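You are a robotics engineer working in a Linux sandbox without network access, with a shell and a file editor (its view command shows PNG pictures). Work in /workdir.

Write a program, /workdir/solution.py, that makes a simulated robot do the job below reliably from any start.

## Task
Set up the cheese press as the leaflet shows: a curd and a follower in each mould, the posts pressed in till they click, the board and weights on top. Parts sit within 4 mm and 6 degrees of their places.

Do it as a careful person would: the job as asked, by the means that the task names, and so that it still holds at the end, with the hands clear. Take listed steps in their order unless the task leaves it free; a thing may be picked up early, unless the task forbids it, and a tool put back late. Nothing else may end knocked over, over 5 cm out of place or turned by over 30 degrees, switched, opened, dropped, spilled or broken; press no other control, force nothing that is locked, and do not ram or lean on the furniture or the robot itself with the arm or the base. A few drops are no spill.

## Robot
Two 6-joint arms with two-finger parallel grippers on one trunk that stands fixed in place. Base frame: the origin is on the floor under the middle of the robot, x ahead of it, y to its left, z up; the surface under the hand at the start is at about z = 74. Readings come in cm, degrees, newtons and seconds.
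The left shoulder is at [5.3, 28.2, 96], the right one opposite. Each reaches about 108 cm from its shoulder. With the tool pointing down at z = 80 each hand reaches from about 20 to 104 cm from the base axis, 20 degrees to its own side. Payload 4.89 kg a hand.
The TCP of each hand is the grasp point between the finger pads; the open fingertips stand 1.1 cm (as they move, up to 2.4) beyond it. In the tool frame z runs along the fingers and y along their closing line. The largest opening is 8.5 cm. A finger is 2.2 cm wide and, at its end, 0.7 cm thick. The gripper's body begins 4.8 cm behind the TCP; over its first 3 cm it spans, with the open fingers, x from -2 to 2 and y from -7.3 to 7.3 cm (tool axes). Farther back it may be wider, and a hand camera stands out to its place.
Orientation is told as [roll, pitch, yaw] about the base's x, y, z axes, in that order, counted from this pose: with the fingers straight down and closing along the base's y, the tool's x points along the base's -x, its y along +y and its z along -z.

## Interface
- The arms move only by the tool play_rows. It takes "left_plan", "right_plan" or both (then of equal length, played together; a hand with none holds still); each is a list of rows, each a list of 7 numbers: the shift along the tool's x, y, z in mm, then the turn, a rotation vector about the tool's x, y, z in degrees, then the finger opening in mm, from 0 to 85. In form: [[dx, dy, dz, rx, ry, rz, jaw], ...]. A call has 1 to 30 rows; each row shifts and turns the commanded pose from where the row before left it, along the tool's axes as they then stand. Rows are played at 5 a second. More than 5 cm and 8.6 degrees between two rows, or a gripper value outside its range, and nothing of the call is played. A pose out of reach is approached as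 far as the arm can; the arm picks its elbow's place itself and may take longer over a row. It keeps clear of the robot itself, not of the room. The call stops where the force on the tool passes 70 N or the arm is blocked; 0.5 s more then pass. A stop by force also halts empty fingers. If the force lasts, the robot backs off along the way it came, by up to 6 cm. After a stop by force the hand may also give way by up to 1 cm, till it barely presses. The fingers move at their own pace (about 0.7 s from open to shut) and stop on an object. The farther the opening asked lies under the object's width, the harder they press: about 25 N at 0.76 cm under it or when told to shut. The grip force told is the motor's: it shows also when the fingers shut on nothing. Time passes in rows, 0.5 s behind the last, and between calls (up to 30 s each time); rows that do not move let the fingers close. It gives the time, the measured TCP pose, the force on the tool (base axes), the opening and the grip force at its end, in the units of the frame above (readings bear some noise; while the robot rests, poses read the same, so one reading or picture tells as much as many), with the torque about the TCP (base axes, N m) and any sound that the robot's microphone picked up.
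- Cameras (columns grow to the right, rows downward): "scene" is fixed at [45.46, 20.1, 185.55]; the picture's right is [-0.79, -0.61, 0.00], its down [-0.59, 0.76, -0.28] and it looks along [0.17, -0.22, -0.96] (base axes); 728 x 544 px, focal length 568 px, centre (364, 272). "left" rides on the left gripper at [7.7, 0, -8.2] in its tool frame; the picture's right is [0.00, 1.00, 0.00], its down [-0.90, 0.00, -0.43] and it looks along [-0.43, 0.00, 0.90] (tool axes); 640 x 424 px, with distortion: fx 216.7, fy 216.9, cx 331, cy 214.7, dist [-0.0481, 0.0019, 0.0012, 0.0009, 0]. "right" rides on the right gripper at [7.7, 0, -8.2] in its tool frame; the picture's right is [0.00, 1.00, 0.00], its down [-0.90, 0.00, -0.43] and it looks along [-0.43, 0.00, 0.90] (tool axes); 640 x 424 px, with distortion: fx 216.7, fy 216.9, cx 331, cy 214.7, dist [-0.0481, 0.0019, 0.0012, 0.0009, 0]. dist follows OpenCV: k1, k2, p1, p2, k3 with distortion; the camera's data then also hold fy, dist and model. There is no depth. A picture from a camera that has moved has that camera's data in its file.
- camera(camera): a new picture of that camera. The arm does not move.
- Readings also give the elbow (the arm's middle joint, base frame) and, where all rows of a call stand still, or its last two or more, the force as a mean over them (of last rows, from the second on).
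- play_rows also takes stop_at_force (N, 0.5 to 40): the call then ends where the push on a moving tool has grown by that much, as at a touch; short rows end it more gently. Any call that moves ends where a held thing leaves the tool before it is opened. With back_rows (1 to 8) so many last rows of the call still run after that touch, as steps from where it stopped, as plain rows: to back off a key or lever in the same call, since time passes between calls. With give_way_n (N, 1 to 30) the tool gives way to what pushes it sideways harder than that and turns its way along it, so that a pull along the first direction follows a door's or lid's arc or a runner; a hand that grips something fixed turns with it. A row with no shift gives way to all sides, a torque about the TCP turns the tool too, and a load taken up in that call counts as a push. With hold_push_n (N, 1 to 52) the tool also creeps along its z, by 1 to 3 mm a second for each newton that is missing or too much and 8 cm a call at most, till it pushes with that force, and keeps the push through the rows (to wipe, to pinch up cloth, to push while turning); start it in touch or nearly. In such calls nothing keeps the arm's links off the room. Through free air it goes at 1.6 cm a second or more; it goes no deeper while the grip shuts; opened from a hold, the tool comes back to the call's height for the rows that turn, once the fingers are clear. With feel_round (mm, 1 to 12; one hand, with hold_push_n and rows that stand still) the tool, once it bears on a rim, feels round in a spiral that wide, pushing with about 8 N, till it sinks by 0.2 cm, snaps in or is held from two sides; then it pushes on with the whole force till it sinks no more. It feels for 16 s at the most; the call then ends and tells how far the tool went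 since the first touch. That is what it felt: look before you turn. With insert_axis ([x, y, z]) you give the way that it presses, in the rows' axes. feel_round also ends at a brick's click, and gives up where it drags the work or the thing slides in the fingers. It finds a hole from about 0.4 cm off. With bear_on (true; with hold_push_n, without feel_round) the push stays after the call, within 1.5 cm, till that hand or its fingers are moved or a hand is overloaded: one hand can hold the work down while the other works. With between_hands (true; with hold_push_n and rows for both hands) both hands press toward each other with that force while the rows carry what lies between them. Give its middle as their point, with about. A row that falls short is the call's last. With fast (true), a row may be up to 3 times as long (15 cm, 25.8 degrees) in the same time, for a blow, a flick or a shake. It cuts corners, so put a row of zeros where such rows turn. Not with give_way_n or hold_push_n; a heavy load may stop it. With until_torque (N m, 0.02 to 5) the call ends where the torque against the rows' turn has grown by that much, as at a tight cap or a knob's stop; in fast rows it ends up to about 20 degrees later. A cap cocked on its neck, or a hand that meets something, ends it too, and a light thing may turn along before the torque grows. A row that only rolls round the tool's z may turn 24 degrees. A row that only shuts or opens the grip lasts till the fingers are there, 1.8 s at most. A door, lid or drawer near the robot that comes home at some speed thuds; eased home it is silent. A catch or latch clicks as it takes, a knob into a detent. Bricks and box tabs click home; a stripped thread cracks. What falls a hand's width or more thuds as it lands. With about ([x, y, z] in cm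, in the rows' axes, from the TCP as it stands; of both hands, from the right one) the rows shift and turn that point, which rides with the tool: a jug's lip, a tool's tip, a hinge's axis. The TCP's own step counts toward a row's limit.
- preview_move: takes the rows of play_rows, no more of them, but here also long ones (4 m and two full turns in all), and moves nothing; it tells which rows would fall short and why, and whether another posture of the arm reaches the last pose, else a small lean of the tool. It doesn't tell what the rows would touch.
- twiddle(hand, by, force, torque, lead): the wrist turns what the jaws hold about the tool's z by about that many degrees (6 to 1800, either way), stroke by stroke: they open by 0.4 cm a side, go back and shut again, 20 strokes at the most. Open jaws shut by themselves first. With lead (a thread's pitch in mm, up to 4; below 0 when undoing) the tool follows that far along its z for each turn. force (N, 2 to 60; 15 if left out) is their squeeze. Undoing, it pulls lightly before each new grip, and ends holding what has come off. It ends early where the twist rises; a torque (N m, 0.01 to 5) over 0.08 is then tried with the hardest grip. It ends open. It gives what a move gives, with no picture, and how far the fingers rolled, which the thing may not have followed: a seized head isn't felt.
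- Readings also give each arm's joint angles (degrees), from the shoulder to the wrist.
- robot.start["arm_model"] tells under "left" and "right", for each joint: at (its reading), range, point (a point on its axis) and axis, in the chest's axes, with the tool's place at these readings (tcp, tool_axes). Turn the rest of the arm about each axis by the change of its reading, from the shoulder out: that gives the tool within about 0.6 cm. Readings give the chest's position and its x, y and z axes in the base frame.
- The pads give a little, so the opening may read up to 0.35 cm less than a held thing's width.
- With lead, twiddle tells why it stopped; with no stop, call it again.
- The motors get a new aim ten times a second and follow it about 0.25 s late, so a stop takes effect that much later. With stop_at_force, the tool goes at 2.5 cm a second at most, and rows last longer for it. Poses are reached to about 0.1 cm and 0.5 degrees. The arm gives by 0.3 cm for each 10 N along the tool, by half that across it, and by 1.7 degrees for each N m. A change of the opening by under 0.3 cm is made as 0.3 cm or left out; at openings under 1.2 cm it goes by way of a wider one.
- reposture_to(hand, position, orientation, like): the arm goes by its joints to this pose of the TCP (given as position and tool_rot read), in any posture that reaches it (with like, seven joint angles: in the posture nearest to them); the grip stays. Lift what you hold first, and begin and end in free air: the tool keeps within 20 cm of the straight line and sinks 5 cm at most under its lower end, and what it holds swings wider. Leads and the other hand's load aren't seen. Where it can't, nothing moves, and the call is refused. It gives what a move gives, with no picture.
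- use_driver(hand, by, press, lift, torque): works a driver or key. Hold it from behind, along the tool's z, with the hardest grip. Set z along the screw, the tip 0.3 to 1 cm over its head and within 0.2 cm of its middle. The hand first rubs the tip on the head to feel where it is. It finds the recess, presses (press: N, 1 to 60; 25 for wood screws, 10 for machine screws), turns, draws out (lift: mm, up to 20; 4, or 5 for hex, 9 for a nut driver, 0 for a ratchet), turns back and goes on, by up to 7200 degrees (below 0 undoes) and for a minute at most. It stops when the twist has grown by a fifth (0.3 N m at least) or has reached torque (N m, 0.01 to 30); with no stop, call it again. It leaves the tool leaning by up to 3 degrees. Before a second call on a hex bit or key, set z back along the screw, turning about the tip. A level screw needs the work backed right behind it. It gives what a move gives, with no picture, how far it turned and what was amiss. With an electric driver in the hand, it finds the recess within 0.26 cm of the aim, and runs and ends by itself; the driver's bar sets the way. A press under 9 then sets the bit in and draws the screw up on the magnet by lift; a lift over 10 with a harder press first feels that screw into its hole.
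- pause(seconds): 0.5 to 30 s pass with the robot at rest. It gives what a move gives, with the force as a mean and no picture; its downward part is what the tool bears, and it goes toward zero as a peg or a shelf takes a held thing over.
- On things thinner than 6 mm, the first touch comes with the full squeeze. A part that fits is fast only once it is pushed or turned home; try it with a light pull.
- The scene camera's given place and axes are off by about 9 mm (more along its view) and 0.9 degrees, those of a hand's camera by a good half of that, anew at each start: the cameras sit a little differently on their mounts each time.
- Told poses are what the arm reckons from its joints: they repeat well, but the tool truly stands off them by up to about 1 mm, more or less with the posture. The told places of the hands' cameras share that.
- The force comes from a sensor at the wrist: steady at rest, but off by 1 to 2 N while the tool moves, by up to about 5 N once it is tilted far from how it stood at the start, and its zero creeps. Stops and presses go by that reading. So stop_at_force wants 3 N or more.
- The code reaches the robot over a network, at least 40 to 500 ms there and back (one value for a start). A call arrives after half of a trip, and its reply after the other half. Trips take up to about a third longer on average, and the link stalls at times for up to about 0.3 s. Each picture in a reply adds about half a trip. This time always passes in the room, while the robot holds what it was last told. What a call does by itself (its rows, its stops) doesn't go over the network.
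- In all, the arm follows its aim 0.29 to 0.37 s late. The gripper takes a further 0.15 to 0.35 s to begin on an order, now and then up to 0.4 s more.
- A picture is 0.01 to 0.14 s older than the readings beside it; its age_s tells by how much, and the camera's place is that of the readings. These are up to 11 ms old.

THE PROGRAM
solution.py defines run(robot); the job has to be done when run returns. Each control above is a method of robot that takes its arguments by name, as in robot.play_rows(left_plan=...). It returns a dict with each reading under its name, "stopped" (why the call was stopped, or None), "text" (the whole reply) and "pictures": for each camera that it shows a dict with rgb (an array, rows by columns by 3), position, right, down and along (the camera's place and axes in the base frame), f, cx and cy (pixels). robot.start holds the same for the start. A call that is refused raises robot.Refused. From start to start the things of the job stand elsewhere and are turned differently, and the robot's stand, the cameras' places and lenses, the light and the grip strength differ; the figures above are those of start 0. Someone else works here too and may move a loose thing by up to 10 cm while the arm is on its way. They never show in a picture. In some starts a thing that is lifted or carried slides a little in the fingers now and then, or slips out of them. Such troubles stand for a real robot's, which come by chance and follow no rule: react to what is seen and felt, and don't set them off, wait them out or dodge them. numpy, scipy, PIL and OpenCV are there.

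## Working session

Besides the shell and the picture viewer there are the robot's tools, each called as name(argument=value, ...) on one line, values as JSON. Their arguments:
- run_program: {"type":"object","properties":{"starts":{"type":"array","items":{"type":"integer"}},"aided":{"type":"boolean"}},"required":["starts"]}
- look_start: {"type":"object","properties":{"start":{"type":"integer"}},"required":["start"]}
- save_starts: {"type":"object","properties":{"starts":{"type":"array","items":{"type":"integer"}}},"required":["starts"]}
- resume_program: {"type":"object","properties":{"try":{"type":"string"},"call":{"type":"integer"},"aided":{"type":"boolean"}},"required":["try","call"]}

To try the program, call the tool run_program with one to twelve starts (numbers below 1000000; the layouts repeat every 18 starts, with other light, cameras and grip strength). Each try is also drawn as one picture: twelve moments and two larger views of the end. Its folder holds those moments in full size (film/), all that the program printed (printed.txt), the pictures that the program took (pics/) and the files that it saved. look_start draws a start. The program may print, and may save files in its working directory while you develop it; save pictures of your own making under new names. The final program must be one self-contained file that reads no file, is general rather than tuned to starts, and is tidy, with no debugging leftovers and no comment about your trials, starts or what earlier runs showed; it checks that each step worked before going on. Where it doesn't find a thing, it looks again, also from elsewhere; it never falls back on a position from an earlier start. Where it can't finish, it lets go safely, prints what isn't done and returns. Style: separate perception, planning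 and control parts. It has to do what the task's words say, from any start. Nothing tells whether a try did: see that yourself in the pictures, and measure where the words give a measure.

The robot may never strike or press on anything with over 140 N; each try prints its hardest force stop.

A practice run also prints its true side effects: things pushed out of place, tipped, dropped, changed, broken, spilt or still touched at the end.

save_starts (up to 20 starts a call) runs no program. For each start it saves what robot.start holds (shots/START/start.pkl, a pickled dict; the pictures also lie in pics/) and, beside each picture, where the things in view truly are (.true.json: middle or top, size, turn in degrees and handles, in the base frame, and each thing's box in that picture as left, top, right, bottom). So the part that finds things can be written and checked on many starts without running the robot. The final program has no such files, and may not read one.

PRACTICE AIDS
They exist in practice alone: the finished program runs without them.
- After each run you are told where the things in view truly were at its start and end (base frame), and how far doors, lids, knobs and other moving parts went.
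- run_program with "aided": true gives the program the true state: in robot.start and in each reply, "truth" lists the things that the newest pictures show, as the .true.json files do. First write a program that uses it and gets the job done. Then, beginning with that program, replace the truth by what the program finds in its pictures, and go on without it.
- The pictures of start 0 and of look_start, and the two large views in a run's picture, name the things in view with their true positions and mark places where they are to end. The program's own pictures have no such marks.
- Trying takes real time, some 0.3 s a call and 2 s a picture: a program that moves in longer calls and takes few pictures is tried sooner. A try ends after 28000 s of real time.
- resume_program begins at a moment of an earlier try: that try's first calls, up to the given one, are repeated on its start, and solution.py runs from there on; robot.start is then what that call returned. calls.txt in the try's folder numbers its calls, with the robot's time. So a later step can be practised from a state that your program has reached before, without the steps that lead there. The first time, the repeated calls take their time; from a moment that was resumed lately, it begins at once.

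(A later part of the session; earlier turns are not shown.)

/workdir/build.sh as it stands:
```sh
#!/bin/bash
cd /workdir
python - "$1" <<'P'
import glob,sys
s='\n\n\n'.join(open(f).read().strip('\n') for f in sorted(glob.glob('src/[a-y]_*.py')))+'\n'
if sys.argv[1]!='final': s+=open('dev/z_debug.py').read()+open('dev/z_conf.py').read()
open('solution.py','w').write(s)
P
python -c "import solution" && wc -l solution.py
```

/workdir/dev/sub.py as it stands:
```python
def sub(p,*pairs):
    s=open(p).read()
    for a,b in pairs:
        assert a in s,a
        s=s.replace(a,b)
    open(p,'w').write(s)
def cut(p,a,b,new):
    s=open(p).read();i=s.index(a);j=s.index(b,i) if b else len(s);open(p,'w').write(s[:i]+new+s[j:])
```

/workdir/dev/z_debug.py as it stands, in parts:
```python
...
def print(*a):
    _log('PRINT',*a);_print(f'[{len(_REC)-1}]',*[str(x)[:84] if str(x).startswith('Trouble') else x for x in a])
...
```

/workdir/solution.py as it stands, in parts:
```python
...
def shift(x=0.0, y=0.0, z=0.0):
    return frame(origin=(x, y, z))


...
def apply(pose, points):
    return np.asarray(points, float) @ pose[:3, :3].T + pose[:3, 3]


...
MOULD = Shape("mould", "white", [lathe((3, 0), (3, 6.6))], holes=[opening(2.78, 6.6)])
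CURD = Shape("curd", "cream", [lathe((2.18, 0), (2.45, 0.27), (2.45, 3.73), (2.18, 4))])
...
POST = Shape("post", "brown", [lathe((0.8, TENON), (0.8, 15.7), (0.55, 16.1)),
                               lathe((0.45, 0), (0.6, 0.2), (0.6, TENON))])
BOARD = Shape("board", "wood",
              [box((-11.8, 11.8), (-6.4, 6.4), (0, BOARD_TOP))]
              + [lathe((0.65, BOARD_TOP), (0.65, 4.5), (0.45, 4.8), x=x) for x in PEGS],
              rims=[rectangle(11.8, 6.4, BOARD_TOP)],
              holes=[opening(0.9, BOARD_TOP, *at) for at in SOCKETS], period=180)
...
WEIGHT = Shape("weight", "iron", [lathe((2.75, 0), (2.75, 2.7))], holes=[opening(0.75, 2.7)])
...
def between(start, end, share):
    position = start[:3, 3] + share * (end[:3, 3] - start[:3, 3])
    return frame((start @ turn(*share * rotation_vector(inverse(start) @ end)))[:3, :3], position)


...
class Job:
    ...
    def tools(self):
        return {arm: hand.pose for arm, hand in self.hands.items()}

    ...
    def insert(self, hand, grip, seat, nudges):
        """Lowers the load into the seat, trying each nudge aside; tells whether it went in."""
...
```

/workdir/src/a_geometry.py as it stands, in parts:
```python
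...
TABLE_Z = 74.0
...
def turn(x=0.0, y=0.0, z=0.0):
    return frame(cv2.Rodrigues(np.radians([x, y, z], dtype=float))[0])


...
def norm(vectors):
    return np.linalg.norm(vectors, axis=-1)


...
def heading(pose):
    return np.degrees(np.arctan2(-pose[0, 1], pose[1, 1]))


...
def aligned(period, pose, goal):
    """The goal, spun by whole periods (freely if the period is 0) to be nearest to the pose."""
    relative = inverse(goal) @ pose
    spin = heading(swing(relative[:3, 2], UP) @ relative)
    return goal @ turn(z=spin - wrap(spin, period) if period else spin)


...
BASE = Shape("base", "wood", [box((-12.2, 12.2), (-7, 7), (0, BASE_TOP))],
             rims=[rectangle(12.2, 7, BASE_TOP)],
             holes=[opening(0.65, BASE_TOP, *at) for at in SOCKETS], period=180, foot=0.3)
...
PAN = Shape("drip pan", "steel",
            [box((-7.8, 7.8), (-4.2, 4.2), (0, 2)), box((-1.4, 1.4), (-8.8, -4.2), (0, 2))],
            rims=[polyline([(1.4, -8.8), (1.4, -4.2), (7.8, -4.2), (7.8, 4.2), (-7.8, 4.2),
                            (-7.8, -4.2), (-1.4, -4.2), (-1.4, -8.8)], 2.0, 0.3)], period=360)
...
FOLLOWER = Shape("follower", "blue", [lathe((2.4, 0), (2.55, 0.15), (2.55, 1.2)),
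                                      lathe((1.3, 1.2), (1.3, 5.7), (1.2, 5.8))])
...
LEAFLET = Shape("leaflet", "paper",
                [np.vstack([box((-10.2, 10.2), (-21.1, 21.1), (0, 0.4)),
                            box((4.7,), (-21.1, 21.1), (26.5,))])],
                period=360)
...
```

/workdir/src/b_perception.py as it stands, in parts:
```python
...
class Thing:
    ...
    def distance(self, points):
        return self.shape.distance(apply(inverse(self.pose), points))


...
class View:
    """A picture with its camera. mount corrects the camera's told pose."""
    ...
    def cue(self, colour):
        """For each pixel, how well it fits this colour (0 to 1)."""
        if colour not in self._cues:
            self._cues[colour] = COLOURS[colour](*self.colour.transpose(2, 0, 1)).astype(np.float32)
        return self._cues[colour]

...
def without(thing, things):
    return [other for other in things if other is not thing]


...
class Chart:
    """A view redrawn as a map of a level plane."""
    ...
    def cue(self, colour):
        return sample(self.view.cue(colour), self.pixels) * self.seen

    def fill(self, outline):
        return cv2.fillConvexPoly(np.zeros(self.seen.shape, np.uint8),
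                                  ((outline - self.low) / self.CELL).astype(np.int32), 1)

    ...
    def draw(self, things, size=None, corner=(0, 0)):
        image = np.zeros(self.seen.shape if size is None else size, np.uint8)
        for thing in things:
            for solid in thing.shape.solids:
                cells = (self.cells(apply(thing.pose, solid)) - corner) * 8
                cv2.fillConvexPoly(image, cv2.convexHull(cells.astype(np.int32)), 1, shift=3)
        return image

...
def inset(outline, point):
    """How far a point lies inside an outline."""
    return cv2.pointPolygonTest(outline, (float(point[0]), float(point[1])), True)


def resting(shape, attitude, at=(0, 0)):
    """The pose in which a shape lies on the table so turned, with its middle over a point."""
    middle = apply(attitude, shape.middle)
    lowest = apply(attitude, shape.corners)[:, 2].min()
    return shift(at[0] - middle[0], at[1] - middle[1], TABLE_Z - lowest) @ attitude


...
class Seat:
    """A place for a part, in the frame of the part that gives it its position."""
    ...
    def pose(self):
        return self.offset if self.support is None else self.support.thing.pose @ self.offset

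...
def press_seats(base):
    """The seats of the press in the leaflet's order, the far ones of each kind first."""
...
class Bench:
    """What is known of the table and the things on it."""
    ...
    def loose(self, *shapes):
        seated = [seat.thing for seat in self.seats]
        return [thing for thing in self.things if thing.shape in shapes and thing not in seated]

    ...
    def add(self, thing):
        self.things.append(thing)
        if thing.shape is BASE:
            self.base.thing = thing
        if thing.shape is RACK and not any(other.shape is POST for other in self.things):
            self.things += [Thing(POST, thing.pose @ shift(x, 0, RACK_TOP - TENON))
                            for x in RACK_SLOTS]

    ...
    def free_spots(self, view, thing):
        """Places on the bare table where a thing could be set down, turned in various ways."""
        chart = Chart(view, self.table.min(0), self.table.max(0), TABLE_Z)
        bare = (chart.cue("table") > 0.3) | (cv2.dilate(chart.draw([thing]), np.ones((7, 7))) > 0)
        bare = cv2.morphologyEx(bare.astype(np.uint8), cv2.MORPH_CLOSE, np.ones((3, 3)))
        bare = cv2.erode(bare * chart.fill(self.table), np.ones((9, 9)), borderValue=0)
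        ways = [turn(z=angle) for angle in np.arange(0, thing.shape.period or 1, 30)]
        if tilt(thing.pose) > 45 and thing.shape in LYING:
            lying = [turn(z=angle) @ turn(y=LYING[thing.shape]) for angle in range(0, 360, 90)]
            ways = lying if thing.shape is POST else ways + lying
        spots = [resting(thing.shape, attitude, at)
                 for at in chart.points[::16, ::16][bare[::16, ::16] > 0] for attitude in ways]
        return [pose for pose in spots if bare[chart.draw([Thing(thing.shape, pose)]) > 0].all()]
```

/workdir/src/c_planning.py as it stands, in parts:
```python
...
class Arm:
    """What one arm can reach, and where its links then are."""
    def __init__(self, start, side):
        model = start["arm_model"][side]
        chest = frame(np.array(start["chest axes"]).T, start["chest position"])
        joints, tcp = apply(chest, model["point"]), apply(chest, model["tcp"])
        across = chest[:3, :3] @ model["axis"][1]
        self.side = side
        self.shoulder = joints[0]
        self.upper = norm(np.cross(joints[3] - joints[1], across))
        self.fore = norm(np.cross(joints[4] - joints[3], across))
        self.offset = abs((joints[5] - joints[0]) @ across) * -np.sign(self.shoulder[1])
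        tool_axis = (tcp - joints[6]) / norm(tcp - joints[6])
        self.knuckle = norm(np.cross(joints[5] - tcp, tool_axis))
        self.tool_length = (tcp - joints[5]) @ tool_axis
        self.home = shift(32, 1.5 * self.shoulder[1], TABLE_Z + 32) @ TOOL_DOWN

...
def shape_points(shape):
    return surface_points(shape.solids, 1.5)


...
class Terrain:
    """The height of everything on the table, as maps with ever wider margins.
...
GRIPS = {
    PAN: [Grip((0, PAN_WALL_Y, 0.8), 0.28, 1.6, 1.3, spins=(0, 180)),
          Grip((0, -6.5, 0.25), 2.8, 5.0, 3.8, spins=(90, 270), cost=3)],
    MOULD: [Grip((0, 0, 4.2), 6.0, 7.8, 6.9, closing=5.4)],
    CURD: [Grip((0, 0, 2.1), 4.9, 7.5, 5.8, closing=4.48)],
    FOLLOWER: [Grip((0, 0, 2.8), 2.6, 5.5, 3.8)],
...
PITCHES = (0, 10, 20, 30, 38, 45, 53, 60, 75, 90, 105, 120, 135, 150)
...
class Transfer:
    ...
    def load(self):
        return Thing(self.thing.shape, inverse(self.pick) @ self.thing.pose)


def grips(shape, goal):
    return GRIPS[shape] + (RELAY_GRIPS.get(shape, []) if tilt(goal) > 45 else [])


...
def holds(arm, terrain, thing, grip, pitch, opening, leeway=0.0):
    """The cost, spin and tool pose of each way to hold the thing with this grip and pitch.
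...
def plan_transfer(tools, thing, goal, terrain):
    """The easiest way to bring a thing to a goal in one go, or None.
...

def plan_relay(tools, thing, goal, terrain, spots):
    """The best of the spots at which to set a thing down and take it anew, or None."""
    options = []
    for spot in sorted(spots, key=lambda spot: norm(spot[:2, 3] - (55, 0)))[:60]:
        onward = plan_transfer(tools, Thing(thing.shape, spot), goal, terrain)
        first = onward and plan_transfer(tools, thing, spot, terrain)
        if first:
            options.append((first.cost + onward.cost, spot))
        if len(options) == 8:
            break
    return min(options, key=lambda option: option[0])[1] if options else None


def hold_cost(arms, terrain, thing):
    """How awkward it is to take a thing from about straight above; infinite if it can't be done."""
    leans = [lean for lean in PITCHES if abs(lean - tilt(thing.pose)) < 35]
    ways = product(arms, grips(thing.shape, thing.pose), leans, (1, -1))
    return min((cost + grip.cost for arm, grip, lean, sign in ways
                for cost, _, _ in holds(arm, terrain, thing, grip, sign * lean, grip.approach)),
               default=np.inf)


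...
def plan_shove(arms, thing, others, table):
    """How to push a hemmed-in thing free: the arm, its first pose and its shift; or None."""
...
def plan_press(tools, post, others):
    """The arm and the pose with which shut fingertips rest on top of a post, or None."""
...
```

```bash
cd /workdir && cat > dev/t50.py <<'E'
exec(open('/workdir/dev/P.py').read())
st=pickle.load(open('shots/1022/start.pkl','rb'))
arms=[Arm(st,s) for s in('left','right')]
print([ (a.shoulder,a.upper,a.fore,a.tool_length,a.knuckle) for a in arms])
def sview(f):
    j=json.load(open(f[:-3]+'json'));j['rgb']=np.array(Image.open(f).convert('RGB'));return View(j,np.eye(4))
for n in ('038','078'):
    v=sview(f'runs/038_start1022/pics/{n}_scene.png');b=Bench(v)
    for t in b.things:
        if t.shape in(PAN,BASE,LEAFLET,FOLLOWER):print(t.shape.name,t.pose[:3,3],round(heading(t.pose),1))
    print(b.table)
    pan=b.loose(PAN)[0];tools={a:a.home for a in arms};ter=Terrain(without(pan,b.things))
    b.base.thing.pose=aligned(180,turn(z=-83),b.base.thing.pose);seat=press_seats(b.base)[0];print('seat',seat.pose[:3,3],heading(seat.pose))
    for gi,g in enumerate(GRIPS[PAN]):
        for p in (0,10,-10,20,-20,30,-30,38,-38,45,-45,53,-53,60,-60):
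            print(gi,p,'pick',[(round(c,1),s) for c,s,_ in holds(arms[1],ter,pan,g,p,g.approach)],'place',[(round(c,1),s) for c,s,_ in holds(arms[1],ter,Thing(PAN,seat.pose),g,p,g.release)])
    print('transfer',plan_transfer(tools,pan,seat.pose,ter))
    spots=b.free_spots(v,pan);print(len(spots),sorted({tuple(s[:2,3].round(0)) for s in spots}))
    t0=time.time();print('relay',plan_relay(tools,pan,seat.pose,ter,spots),time.time()-t0)
E
python dev/t50.py 2>&1 | sed 's/np.float64//g'
```

```text
[(array([ 5.98, 42.02, 96.  ]), (42.505594239945424), (39.19822871636773), (24.193214656852152), (10.008659479044828)), (array([  5.98, -41.98,  96.  ]), (42.49387396696761), (39.20068243378729), (24.20150808334034), (10.00012032387673))]
leaflet [117.87  -9.47  74.  ] -9.5
drip pan [101.79 -48.1   74.  ] 79.8
follower [ 92.45 -30.78  74.  ] -0.6
follower [ 90.66 -55.59  74.  ] 0.7
base [ 91.72 -11.03  74.  ] 97.0
[[131.8  44.2]
 [130.6  45.4]
 [129.7  46.3]
 [122.2  52.9]
 [121.3  53.5]
 [ 97.9  53.5]
 [ 80.2  53.2]
 [ 79.6  52.9]
 [ 73.9  48.7]
 [ 72.7  47.8]
 [ 59.5  37.9]
 [ 58.9  37.3]
 [ 58.9 -27.5]
 [ 59.2 -73.1]
 [ 59.5 -73.4]
 [ 70.3 -73.7]
 [119.5 -73.7]
 [121.3 -72.5]
 [124.9 -69.8]
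 [127.3 -68. ]
 [130.9 -65.3]
 [131.2 -65. ]
 [131.5 -58.4]
 [131.8  16.6]]
seat [ 91.72 -11.03  77.  ] -83.02571000078203
0 0 pick [] place []
0 10 pick [] place []
0 -10 pick [] place []
0 20 pick [((3.9), 180)] place []
0 -20 pick [((3.9), 0)] place []
0 30 pick [((3.7), 180)] place []
0 -30 pick [((4.8), 0)] place []
0 38 pick [((4.9), 180)] place []
0 -38 pick [((5.0), 0)] place []
0 45 pick [((5.2), 180)] place []
0 -45 pick [((5.4), 0)] place []
0 53 pick [] place []
0 -53 pick [] place []
0 60 pick [] place []
0 -60 pick [] place []
1 0 pick [] place [((0.0), 90)]
1 10 pick [] place [((0.7), 90)]
1 -10 pick [] place [((0.0), 90)]
1 20 pick [] place []
1 -20 pick [] place [((1.0), 90)]
1 30 pick [] place []
1 -30 pick [((2.6), 270)] place [((3.0), 90)]
1 38 pick [] place []
1 -38 pick [((0.0), 270)] place []
1 45 pick [] place []
1 -45 pick [] place []
1 53 pick [] place []
1 -53 pick [] place []
1 60 pick [] place []
1 -60 pick [] place []
transfer None
412 [((78.0), (-64.0)), ((78.0), (-59.0)), ((78.0), (-30.0)), ((78.0), (37.0)), ((78.0), (42.0)), ((83.0), (37.0)), ((83.0), (42.0)), ((88.0), (37.0)), ((88.0), (42.0)), ((88.0), (46.0)), ((92.0), (37.0)), ((92.0), (42.0)), ((92.0), (46.0)), ((97.0), (-45.0)), ((97.0), (37.0)), ((97.0), (42.0)), ((97.0), (46.0)), ((102.0), (-59.0)), ((102.0), (-54.0)), ((102.0), (-50.0)), ((102.0), (-45.0)), ((102.0), (-40.0)), ((102.0), (37.0)), ((102.0), (42.0)), ((102.0), (46.0)), ((107.0), (-64.0)), ((107.0), (-59.0)), ((107.0), (-54.0)), ((107.0), (-50.0)), ((107.0), (-45.0)), ((107.0), (-40.0)), ((107.0), (22.0)), ((107.0), (27.0)), ((107.0), (32.0)), ((107.0), (37.0)), ((107.0), (42.0)), ((107.0), (46.0)), ((112.0), (-64.0)), ((112.0), (-59.0)), ((112.0), (-54.0)), ((112.0), (-50.0)), ((112.0), (-45.0)), ((112.0), (-40.0)),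 ((112.0), (22.0)), ((112.0), (27.0)), ((112.0), (32.0)), ((112.0), (37.0)), ((112.0), (42.0)), ((112.0), (46.0)), ((116.0), (-59.0)), ((116.0), (-54.0)), ((116.0), (-50.0)), ((116.0), (-45.0)), ((116.0), (22.0)), ((116.0), (27.0)), ((116.0), (32.0)), ((116.0), (37.0)), ((116.0), (42.0)), ((121.0), (-54.0)), ((121.0), (-50.0)), ((121.0), (22.0)), ((121.0), (27.0)), ((121.0), (32.0)), ((121.0), (37.0))]
relay None 4.792086362838745
leaflet [117.92  -9.53  74.  ] -9.6
drip pan [ 98.32 -52.99  74.  ] 81.9
base [ 91.72 -11.03  74.  ] 96.9
follower [ 92.37 -30.65  74.  ] -0.5
follower [ 90.64 -55.57  74.  ] 0.4
[[131.8  44.2]
 [130.6  45.4]
 [129.7  46.3]
 [122.2  52.9]
 [121.3  53.5]
 [ 97.6  53.5]
 [ 80.2  53.2]
 [ 79.6  52.9]
 [ 73.9  48.7]
 [ 72.7  47.8]
 [ 59.5  37.9]
 [ 58.9  37.3]
 [ 58.9 -26.6]
 [ 59.2 -73.1]
 [ 59.5 -73.4]
 [ 64.  -73.7]
 [119.5 -73.7]
 [121.3 -72.5]
 [124.9 -69.8]
 [127.3 -68. ]
 [130.9 -65.3]
 [131.2 -65. ]
 [131.5 -58.7]
 [131.8 -46.1]]
seat [ 91.72 -11.03  77.  ] -83.05192868706908
0 0 pick [] place []
0 10 pick [((3.5), 0)] place []
0 -10 pick [((3.4), 180)] place []
0 20 pick [((1.7), 0)] place []
0 -20 pick [((1.7), 180)] place []
0 30 pick [((2.5), 0)] place []
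0 -30 pick [((2.5), 180)] place []
0 38 pick [((3.3), 0)] place []
0 -38 pick [((3.3), 180)] place []
0 45 pick [((4.1), 0)] place []
0 -45 pick [((4.2), 180)] place []
0 53 pick [((5.2), 0)] place []
0 -53 pick [] place []
0 60 pick [] place []
0 -60 pick [] place []
1 0 pick [] place [((0.0), 90)]
1 10 pick [] place [((0.8), 90)]
1 -10 pick [] place [((0.0), 90)]
1 20 pick [] place []
1 -20 pick [] place [((1.0), 90)]
1 30 pick [] place []
1 -30 pick [] place [((3.0), 90)]
1 38 pick [] place []
1 -38 pick [] place []
1 45 pick [] place []
1 -45 pick [] place []
1 53 pick [] place []
1 -53 pick [] place []
1 60 pick [] place []
1 -60 pick [] place []
transfer None
427 [((78.0), (-64.0)), ((78.0), (-59.0)), ((78.0), (-30.0)), ((78.0), (37.0)), ((78.0), (42.0)), ((83.0), (37.0)), ((83.0), (42.0)), ((88.0), (37.0)), ((88.0), (42.0)), ((88.0), (46.0)), ((92.0), (37.0)), ((92.0), (42.0)), ((92.0), (46.0)), ((97.0), (-50.0)), ((97.0), (-45.0)), ((97.0), (37.0)), ((97.0), (42.0)), ((97.0), (46.0)), ((102.0), (-64.0)), ((102.0), (-59.0)), ((102.0), (-54.0)), ((102.0), (-50.0)), ((102.0), (-45.0)), ((102.0), (-40.0)), ((102.0), (37.0)), ((102.0), (42.0)), ((102.0), (46.0)), ((107.0), (-64.0)), ((107.0), (-59.0)), ((107.0), (-54.0)), ((107.0), (-50.0)), ((107.0), (-45.0)), ((107.0), (-40.0)), ((107.0), (22.0)), ((107.0), (27.0)), ((107.0), (32.0)), ((107.0), (37.0)), ((107.0), (42.0)), ((107.0), (46.0)), ((112.0), (-64.0)), ((112.0), (-59.0)), ((112.0), (-54.0)), ((112.0), (-50.0)), ((112.0), (-45.0)), ((112.0), (-40.0)), ((112.0), (22.0)), ((112.0), (27.0)), ((112.0), (32.0)), ((112.0), (37.0)), ((112.0), (42.0)), ((112.0), (46.0)), ((116.0), (-59.0)), ((116.0), (-54.0)), ((116.0), (-50.0)), ((116.0), (-45.0)), ((116.0), (22.0)), ((116.0), (27.0)), ((116.0), (32.0)), ((116.0), (37.0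)), ((116.0), (42.0)), ((121.0), (-54.0)), ((121.0), (-50.0)), ((121.0), (22.0)), ((121.0), (27.0)), ((121.0), (32.0)), ((121.0), (37.0))]
relay None 4.856988906860352
```

```bash
cd /workdir && n=$(grep -n "^class Chart" src/b_perception.py | cut -d: -f1) && sed -n "$n,$((n+48))p" src/b_perception.py; grep -n "def resting" -A8 src/*.py | cut -d- -f3-; grep -n "def press_seats" -A16 src/b_perception.py | cut -d- -f2-; cat > dev/t51.py <<'E'
exec(open('/workdir/dev/P.py').read())
import inspect
st=pickle.load(open('shots/1022/start.pkl','rb'))
arms=[Arm(st,s) for s in('left','right')]
def sview(f):
    j=json.load(open(f[:-3]+'json'));j['rgb']=np.array(Image.open(f).convert('RGB'));return View(j,np.eye(4))
def spots_fine(self,view,thing,k):
    chart = Chart(view, self.table.min(0), self.table.max(0), TABLE_Z)
    bare = (chart.cue("table") > 0.3) | (cv2.dilate(chart.draw([thing]), np.ones((7, 7))) > 0)
    bare = cv2.morphologyEx(bare.astype(np.uint8), cv2.MORPH_CLOSE, np.ones((3, 3)))
    b0=bare*chart.fill(self.table)
    bare = cv2.erode(b0, np.ones((9, 9)), borderValue=0)
    cv2.imwrite('dev/bare.png',cv2.resize((b0*100+bare*150).astype('u1'),None,fx=2,fy=2,interpolation=0))
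    ways = [turn(z=angle) for angle in np.arange(0, thing.shape.period or 1, 30)]
    spots = [resting(thing.shape, attitude, at) for at in chart.points[::k, ::k][bare[::k, ::k] > 0] for attitude in ways if at[0]<104]
    return [pose for pose in spots if bare[chart.draw([Thing(thing.shape, pose)]) > 0].all()]
v=sview(f'runs/038_start1022/pics/038_scene.png');b=Bench(v)
pan=b.loose(PAN)[0];tools={a:a.home for a in arms};ter=Terrain(without(pan,b.things))
b.base.thing.pose=aligned(180,turn(z=-83),b.base.thing.pose);seat=press_seats(b.base)[0]
spots=sorted(spots_fine(b,v,pan,8),key=lambda spot: norm(spot[:2, 3] - (55, 0)));print(len(spots))
from collections import defaultdict
R=defaultdict(list);t0=time.time()
for s in spots:
    on=plan_transfer(tools,Thing(PAN,s),seat.pose,ter);f=plan_transfer(tools,pan,s,ter)
    R[tuple(int(x) for x in s[:2,3].round())].append(f"{heading(s):.0f}{'O' if on else ''}{'F' if f else ''}" if on or f else '')
for k,x in R.items():
    if k[1]<20 or any('F' in a for a in x):print(k,' '.join(a for a in x if a))
print(time.time()-t0)
E
python dev/t51.py
```

```text
class Chart:
    """A view redrawn as a map of a level plane."""
    CELL = 0.3

    def __init__(self, view, low, high, z):
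        self.view, self.low, self.z = view, np.asarray(low, float), z
        xs, ys = (np.arange(a, b, self.CELL) for a, b in zip(low, high))
        self.points = np.stack(np.meshgrid(xs, ys, [z]), axis=-1)[:, :, 0]
        self.pixels = view.project(self.points)
        self.seen = view.holds(self.pixels, 0)

    def cue(self, colour):
        return sample(self.view.cue(colour), self.pixels) * self.seen

    def fill(self, outline):
        return cv2.fillConvexPoly(np.zeros(self.seen.shape, np.uint8),
                                  ((outline - self.low) / self.CELL).astype(np.int32), 1)

    def cells(self, points):
        """The cells behind which these points appear."""
        eye = self.view.pose[:3, 3]
        scale = (eye[2] - self.z) / np.maximum(eye[2] - points[..., 2:], 0.5)
        return (eye[:2] + (points[..., :2] - eye[:2]) * scale - self.low) / self.CELL

    def draw(self, things, size=None, corner=(0, 0)):
        image = np.zeros(self.seen.shape if size is None else size, np.uint8)
        for thing in things:
            for solid in thing.shape.solids:
                cells = (self.cells(apply(thing.pose, solid)) - corner) * 8
                cv2.fillConvexPoly(image, cv2.convexHull(cells.astype(np.int32)), 1, shift=3)
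        return image

    def slide(self, cue, thing, reach):
        """Slides the thing's silhouette over the cue; gives the best overlap and that pose."""
        cells, room = self.cells(apply(thing.pose, thing.shape.corners)), int(reach / self.CELL)
        corner = np.floor(cells.min(0)).astype(int) - 4
        size = np.minimum(np.ceil(cells.max(0)).astype(int) + 5 - corner, 300)
        inside = self.draw([thing], size[::-1], corner)
        band = cv2.dilate(inside, cv2.getStructuringElement(cv2.MORPH_ELLIPSE, (7, 7))) - inside
        template = (inside / max(inside.sum(), 1) - 0.6 * band / max(band.sum(), 1))
        move = np.float32([[1, 0, room - corner[0]], [0, 1, room - corner[1]]])
        window = cv2.warpAffine(cue, move, tuple(int(n) for n in size + 2 * room))
        _, score, _, at = cv2.minMaxLoc(
            cv2.matchTemplate(window, template.astype(np.float32), cv2.TM_CCORR))
        return score, shift(*(np.array(at) - room) * self.CELL) @ thing.pose


def find_table(view):
    """The corners of the table top's outline."""
src/b_perception.py:426:def resting(shape, attitude, at=(0, 0)):
    """The pose in which a shape lies on the table so turned, with its middle over a point."""
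    middle = apply(attitude, shape.middle)
    lowest = apply(attitude, shape.corners)[:, 2].min()
    return shift(at[0] - middle[0], at[1] - middle[1], TABLE_Z - lowest) @ attitude


def find_leaflet(view, table):
    """The leaflet's stand, found by the patch of the table that it hides; or None."""
845:def press_seats(base):
    """The seats of the press in the leaflet's order, the far ones of each kind first."""
    def remoteness(spot):
        return -norm(apply(base.thing.pose, [*spot, 0])[:2])

    pan = Seat(PAN, shift(z=BASE_TOP), 0.6, base)
    rings = sorted(((x, 0) for x in RINGS), key=remoteness)
    moulds = [Seat(MOULD, shift(*at, PAN_FLOOR), PAN.height - PAN_FLOOR, pan) for at in rings]
    fillings = [Seat(shape, shift(z=z), MOULD.height - z, mould) for shape, z in (
        (CURD, MOULD_FLOOR), (FOLLOWER, MOULD_FLOOR + CURD.height)) for mould in moulds]
    posts = [Seat(POST, shift(*at, BASE_TOP - TENON), TENON, base)
             for at in sorted(SOCKETS, key=remoteness)]
    stack = BASE_TOP + PAN_FLOOR + MOULD_FLOOR + CURD.height + FOLLOWER.height
    board = Seat(BOARD, shift(z=stack), BASE_TOP - TENON + POST.height - stack, base)
    weights = [Seat(WEIGHT, shift(x, 0, BOARD_TOP), BOARD.height - BOARD_TOP, board) for x in PEGS]
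    return [pan] + moulds + fillings + posts + [board] + weights

337
(78, -28) 
(78, -30) 
(95, -42) 150OF
(97, -42) 30F
(100, -40) 30F 60F
(100, -42) 30F 60F -120O
(97, -45) 120F 150F
(102, -40) 60F 90F -90O
(100, -45) 30F 60F 90F 120F 150F -150O -120O -90O -60O -30O
(102, -42) 60F 90F 120F -120O -90O -60O -30O
(97, -47) 120F
(78, -59) 30OF 60F
(102, -45) 60F 90F 120F -150O -120O -90O -60O -30O
(100, -47) 90F 120F 150F
(76, -62) 30OF 60F
(78, -62) 30OF 60F 90OF -90OF
(102, -47) 60F 90F 120F -150O -120O -90O -60O -30O
(80, -62) 150OF -90OF -60OF -30OF
(100, -50) 90F 120F
(76, -64) 180OF
(83, -62) -60O
(78, -64) 180OF
(102, -50) 90F 120F -150O -90O
(100, -52) 90F 120F
(80, -64) 180OF
(76, -66) 180OF
(102, -52) 90F 120F
(78, -66) 180OF
(100, -54) 
(80, -66) 180OF
(102, -54) 120F
(100, -57) 
(102, -57) 90F 120F
(100, -59) 
(102, -59) 60F 90F
(100, -62) 90F
(102, -62) 60F 90F
(102, -66) 
37.3708975315094
```

View /workdir/dev/bare.png

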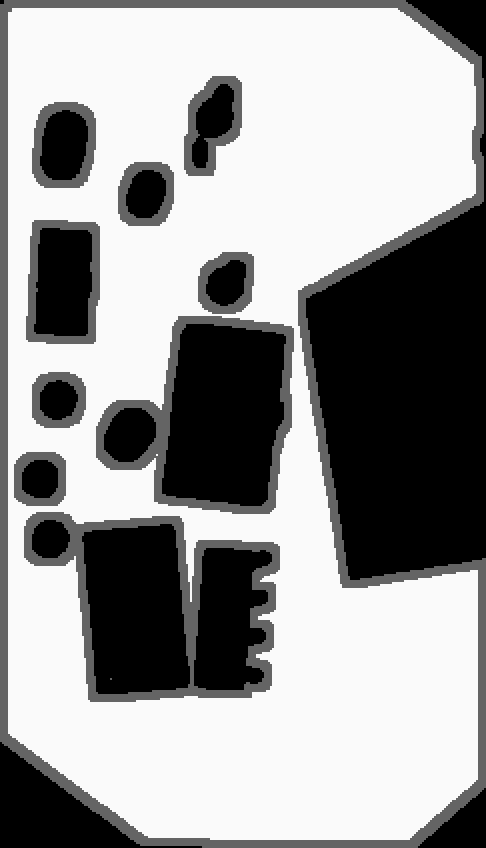

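```bash
cd /workdir && cp solution.py dev/solution_v038.py && cp -r src dev/src_v038 && cat > /tmp/e1.py <<'E'
import sys; sys.path.insert(0,'/workdir/dev')
from sub import *
cut('src/c_planning.py','def plan_relay(','def hold_cost(','''def can_take(arm, terrain, thing):
    ways = product(grips(thing.shape, thing.pose), PITCHES, (1, -1))
    return any(any(holds(arm, terrain, thing, grip, sign * lean, grip.approach))
               for grip, lean, sign in ways)


def plan_relay(tools, thing, goal, terrain, spots):
    """A good one of the spots at which to set a thing down and take it anew, or None."""
    takers = {arm: tool for arm, tool in tools.items() if can_take(arm, terrain, thing)}
    spots = [spot for spot in spots
             if any(norm(spot[:3, 3] - arm.shoulder) < arm.reach for arm in takers)]
    options = []
    for tried, spot in enumerate(spots[:800]):
        first = plan_transfer(takers, thing, spot, terrain)
        onward = first and plan_transfer(tools, Thing(thing.shape, spot), goal, terrain)
        if onward:
            options.append((first.cost + onward.cost, spot))
        if len(options) == 8 or (options and tried > 200):
            break
    return min(options, key=lambda option: option[0])[1] if options else None


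''')
sub('src/c_planning.py',('''        self.home = shift(''','''        self.reach = self.upper + self.fore + np.hypot(self.knuckle, self.tool_length)
        self.home = shift('''))
sub('src/b_perception.py',('''        """Places on the bare table where a thing could be set down, turned in various ways."""
''','''        """Places on the bare table where a thing could be set down, turned in various ways.

        A coarse grid of them comes first, from the robot outwards, and then those in between.
        """
'''),('''        spots = [resting(thing.shape, attitude, at)
                 for at in chart.points[::16, ::16][bare[::16, ::16] > 0] for attitude in ways]
''','''        cells = sorted(map(tuple, 8 * np.argwhere(bare[::8, ::8])), key=lambda cell: (
            any(np.mod(cell, 16)), norm(chart.points[cell][:2] - (55, 0))))
        spots = [resting(thing.shape, way, chart.points[cell]) for cell in cells for way in ways]
'''))
E
python /tmp/e1.py && ./build.sh final && grep -n "^def clash" -A8 src/b_perception.py; n=$(grep -n "^class Seat" src/b_perception.py | cut -d: -f1) && sed -n "$n,$((n+22))p" src/b_perception.py
cat > dev/t52.py <<'E'
"""offline planning stress: python t52.py mode seed0 seed1"""
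import os; os.environ['OMP_NUM_THREADS']='1'; os.environ['OPENBLAS_NUM_THREADS']='1'
exec(open('/workdir/dev/P.py').read())
cv2.setNumThreads(1)
import copy
st=pickle.load(open('shots/1022/start.pkl','rb'))
arms=[Arm(st,s) for s in('left','right')];tools={a:a.home for a in arms}
def sview(f):
    j=json.load(open(f[:-3]+'json'));j['rgb']=np.array(Image.open(f).convert('RGB'));return View(j,np.eye(4))
real_cue=Chart.cue
CACHE={}
def scene(s):
    if s not in CACHE:
        Chart.cue=real_cue
        d=glob.glob(f'runs/03[78]_start{s}')[0];f=sorted(glob.glob(d+'/pics/*scene.png'))[1]
        v=sview(f);b=Bench(v);ch=Chart(v,b.table.min(0),b.table.max(0),TABLE_Z)
        static=(ch.cue('table')>.3)|(cv2.dilate(ch.draw([t for t in b.things if t.shape is not LEAFLET]),np.ones((5,5)))>0)
        CACHE[s]=(v,b,static)
    v,b0,static=CACHE[s];b=copy.copy(b0);b.things=[Thing(t.shape,t.pose.copy()) for t in b0.things]
    b.base=Seat(BASE,np.eye(4));b.base.thing=[t for t in b.things if t.shape is BASE][0]
    Chart.cue=lambda self,c:(static&(self.draw(b.things)==0))*self.seen*1.0
    return v,b
def true_things(s):
    tt=[]
    for f in glob.glob(f'shots/{s%18}/pics/*.true.json'):
        j=json.load(open(f));tt+=j if isinstance(j,list) else j['things']
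    return tt
def setup(s,rng,movers):
    v,b=scene(s);tb=[t for t in true_things(s) if t['name']=='cheese press base'][0]
    base=b.base.thing;base.pose=aligned(180,turn(z=tb['yaw']),base.pose)
    off=shift(*(np.array(tb['centre'][:2])-base.pose[:2,3]+rng.normal(0,.2,2)))
    for t in b.things:t.pose=off@t.pose
    sh=movers[rng.integers(len(movers))];note='-'
    if sh is not None:
        c=[t for t in b.things if t.shape is sh];t=c[rng.integers(len(c))]
        for _ in range(60):
            a=rng.uniform(0,6.283);r=rng.uniform(4,10);n=Thing(sh,shift(r*np.cos(a),r*np.sin(a))@t.pose@turn(z=rng.uniform(-12,12)))
            P=apply(n.pose,shape_points(sh))
            if all(o.distance(P).min()>.8 for o in without(t,b.things)) and min(inset(b.table,p) for p in apply(n.pose,sh.corners))>1:
                t.pose=n.pose;note=f'{sh.name} by {r*np.cos(a):.1f},{r*np.sin(a):.1f}';break
    b.seats=press_seats(b.base)
    return v,b,note
def choose(b,v,seat):
    parts=b.loose(seat.shape);ter={p:Terrain(without(p,b.things)) for p in parts}
    plans=[plan_transfer(tools,p,seat.pose,t) for p,t in ter.items()]
    if any(plans):
        p=min(filter(None,plans),key=lambda p:p.cost);return p.thing,f'{p.cost:.0f}'
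    for p,t in ter.items():
        t0=time.time();spot=plan_relay(tools,p,seat.pose,t,b.free_spots(v,p))
        if spot is not None:return p,f'R({spot[0,3]:.0f},{spot[1,3]:.0f},{heading(spot):.0f};{time.time()-t0:.0f}s)'
    return None,'shove' if any(plan_shove(tools,p,without(p,b.things),b.table) for p in parts) else 'none'
def sim(s,seed,movers,upto):
    v,b,note=setup(s,np.random.default_rng([s,seed]),movers);out=[];t0=time.time();ok=True
    for seat in b.seats[:upto]:
        p,how=choose(b,v,seat);out.append(how)
        if p is None:
            ok=False;out[-1]=f'FAIL-{seat.shape.name}-{how}';p=b.loose(seat.shape)[0]
        p.pose=seat.pose;seat.thing=p
        if seat.shape is POST and plan_press(tools,p,b.things) is None:ok=False;out.append('FAIL-press')
    print('ok ' if ok else 'BAD',s,f'L{s%18}',seed,note,'base',b.base.thing.pose[:2,3].round(0),' '.join(out),f'{time.time()-t0:.0f}s',flush=True)
MODES={'pan':([PAN,PAN,PAN,BASE,BASE,MOULD,FOLLOWER,CURD],1),'all':([BASE,BASE,BOARD,MOULD,FOLLOWER,WEIGHT],15),'none':([None],15)}
if __name__=='__main__':
    mode=sys.argv[1];starts=[int(x) for x in sys.argv[4:]] or range(1006,1024)
    for seed in range(int(sys.argv[2]),int(sys.argv[3])):
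        for s in starts:sim(s,seed,*MODES[mode])
E
(timeout 500 python dev/t52.py none 0 3 1022 1004 > /tmp/a.txt 2>&1 &) ; timeout 500 python dev/t52.py pan 0 16 1022; cat /tmp/a.txt
```

```text
2188 solution.py
648:def clash(one, other):
649-    """Whether the middle of either thing lies well inside the other."""
650-    return any(b.distance(apply(a.pose, inner_points(a.shape).mean(0))) < -0.45
651-               for a, b in ((one, other), (other, one)))
652-
653-
654-def has_room(thing, others):
655-    """Whether a thing can be where it is, neither in the table nor in something solid."""
656-    points = apply(thing.pose, inner_points(thing.shape))
class Seat:
    """A place for a part, in the frame of the part that gives it its position."""
    shape: Shape
    offset: np.ndarray
    entry: float = 0.0          # how far above the seat the part first meets its guides
    support: "Seat" = None
    thing: Thing = None

    @property
    def pose(self):
        return self.offset if self.support is None else self.support.thing.pose @ self.offset

    def holds(self, thing):
        error = inverse(self.pose) @ thing.pose
        corners = apply(error, self.shape.corners[self.shape.corners[:, 2] == 0])
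        play = 0.9 if self.shape is POST else 0.4       # an upright post that low is in its socket
        return (norm(error[:2, 3]) < play and corners[:, 2].max() < 0.35 and tilt(error) < 5
                and abs(wrap(heading(error), self.shape.period or 1)) < 5)

    def inspect(self, views, others):
        """The part as the views show it at this seat (or None), and whether it sits right."""
        thing = Thing(self.shape, self.pose)
        if self.shape is CURD and self.support is not None:
ok  1022 L14 0 base by 4.0,-2.9 base [ 95. -15.] R(78,-64,180;8s) 9s
ok  1022 L14 1 drip pan by -1.1,4.6 base [ 91. -11.] R(78,-64,180;7s) 7s
BAD 1022 L14 2 drip pan by 5.9,1.8 base [ 91. -11.] FAIL-drip pan-none 4s
BAD 1022 L14 3 drip pan by 6.8,4.1 base [ 91. -11.] FAIL-drip pan-none 4s
ok  1022 L14 4 follower by -5.4,3.5 base [ 91. -11.] R(92,-40,180;9s) 9s
BAD 1022 L14 5 drip pan by 9.0,-3.7 base [ 91. -11.] FAIL-drip pan-none 3s
ok  1022 L14 6 mould by -0.6,6.2 base [ 91. -11.] R(73,-59,-120;4s) 4s
ok  1022 L14 7 drip pan by -0.1,-5.5 base [ 91. -11.] R(78,-64,180;7s) 7s
ok  1022 L14 8 base by 3.8,5.4 base [95. -6.] R(78,-64,180;9s) 9s
ok  1022 L14 9 drip pan by 3.5,-2.5 base [ 91. -11.] R(78,-62,-30;6s) 6s
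ok  1022 L14 10 base by 0.4,5.5 base [91. -6.] R(78,-64,180;4s) 4s
ok  1022 L14 11 base by -3.5,-2.6 base [ 87. -14.] R(78,-64,180;3s) 3s
ok  1022 L14 12 base by 5.4,6.4 base [96. -5.] R(83,-26,-90;4s) 4s
ok  1022 L14 13 drip pan by -3.4,-8.3 base [ 91. -12.] R(80,-59,-90;7s) 7s
ok  1022 L14 14 curd by 5.7,-6.6 base [ 91. -12.] R(78,-64,180;8s) 8s
ok  1022 L14 15 base by 4.1,1.0 base [ 95. -11.] R(78,-64,180;9s) 9s
ok  1022 L14 0 - base [ 91. -12.] R(78,-64,180;9s) 1 1 1 1 1 1 4 3 4 1 1 1 3 3 23s
ok  1004 L14 0 - base [ 91. -11.] R(78,-64,180;5s) 1 1 1 1 1 1 3 3 4 1 1 1 3 3 18s
ok  1022 L14 1 - base [ 91. -11.] R(78,-64,180;9s) 1 1 1 1 1 1 3 3 4 1 1 1 3 3 22s
ok  1004 L14 1 - base [ 91. -12.] R(78,-64,180;5s) 1 1 1 1 1 1 3 3 4 1 1 1 3 3 17s
```

```bash
cd /workdir && (python dev/t52.py pan 0 24 > /tmp/pan.txt 2>&1 &) ; python dev/t52.py all 0 5 > /tmp/all.txt 2>&1; wc -l /tmp/pan.txt /tmp/all.txt
```

```text
Still running in the background as job /tmp/bash_jobs.1000/788ad1e7df58 (pid 14552).
```

```bash
cd /workdir && cat > dev/t53.py <<'E'
# moves by the other person, from the aided records
import glob,pickle,numpy as np
seen=set()
for f in sorted(glob.glob('runs/*/rec.pkl')):
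    s=int(f.split('start')[1].split('/')[0].split('_')[0])
    if s in seen: continue
    try: rec=pickle.load(open(f,'rb'))
    except Exception: continue
    for name in ('drip pan','cheese press base'):
        first=None
        for i,(n,k,rep) in enumerate(rec[:70]):
            if any(rep.get(h+'_grasp_force',0)>5 for h in('left','right')):break
            t=[t for t in rep.get('truth') or [] if t['name']==name]
            if not t: continue
            c=np.array(t[0]['centre'])
            if first is None:first=(c,t[0]['yaw'])
            elif np.linalg.norm(c-first[0])>1.5:
                d=lambda c:min(np.hypot(c[0]-5.3,abs(c[1])-28.2),999)
                print(s,'L',s%18,name,first[0][:2],(c-first[0])[:2].round(1),round(t[0]['yaw']-first[1]),'dist',round(d(first[0])),'->',round(d(c)));seen.add(s);break
E
python dev/t53.py; wc -l /tmp/pan.txt /tmp/all.txt; grep -h BAD /tmp/pan.txt /tmp/all.txt
```

```text
1 L 1 drip pan [ 93.8 -23.3] [3.7 4.2] 1 dist 89 -> 93
2 L 2 drip pan [ 70.5 -35.7] [-0.5 -6.9] 1 dist 66 -> 66
7 L 7 cheese press base [64.4 -0.1] [ 2.5 -5.7] -4 dist 65 -> 66
5 L 5 cheese press base [73.3  7.5] [ 2.6 -6.1] -350 dist 71 -> 76
105 L 15 drip pan [ 84.8 -26.6] [8.2 3.3] 2 dist 80 -> 88
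221 L 5 drip pan [ 94.4 -28.6] [ 2.3 -4.8] 0 dist 89 -> 92
327 L 3 drip pan [ 81.7 -42. ] [-0.7 -8. ] 1 dist 78 -> 79
369 L 9 cheese press base [72.7 -0.4] [6.3 2.2] 0 dist 73 -> 78
403 L 7 cheese press base [64.4 -0.1] [-6.9 -0.3] 0 dist 65 -> 59
  432 /tmp/pan.txt
   70 /tmp/all.txt
  502 total
BAD 1022 L14 2 drip pan by 5.9,1.8 base [ 91. -11.] FAIL-drip pan-none 4s
BAD 1022 L14 3 drip pan by 6.8,4.1 base [ 91. -11.] FAIL-drip pan-none 3s
BAD 1022 L14 5 drip pan by 9.0,-3.7 base [ 91. -11.] FAIL-drip pan-none 3s
BAD 1014 L6 10 drip pan by -5.7,3.9 base [81.  4.] FAIL-drip pan-shove 3s
BAD 1022 L14 23 drip pan by 4.5,-3.6 base [ 91. -11.] FAIL-drip pan-none 4s
```

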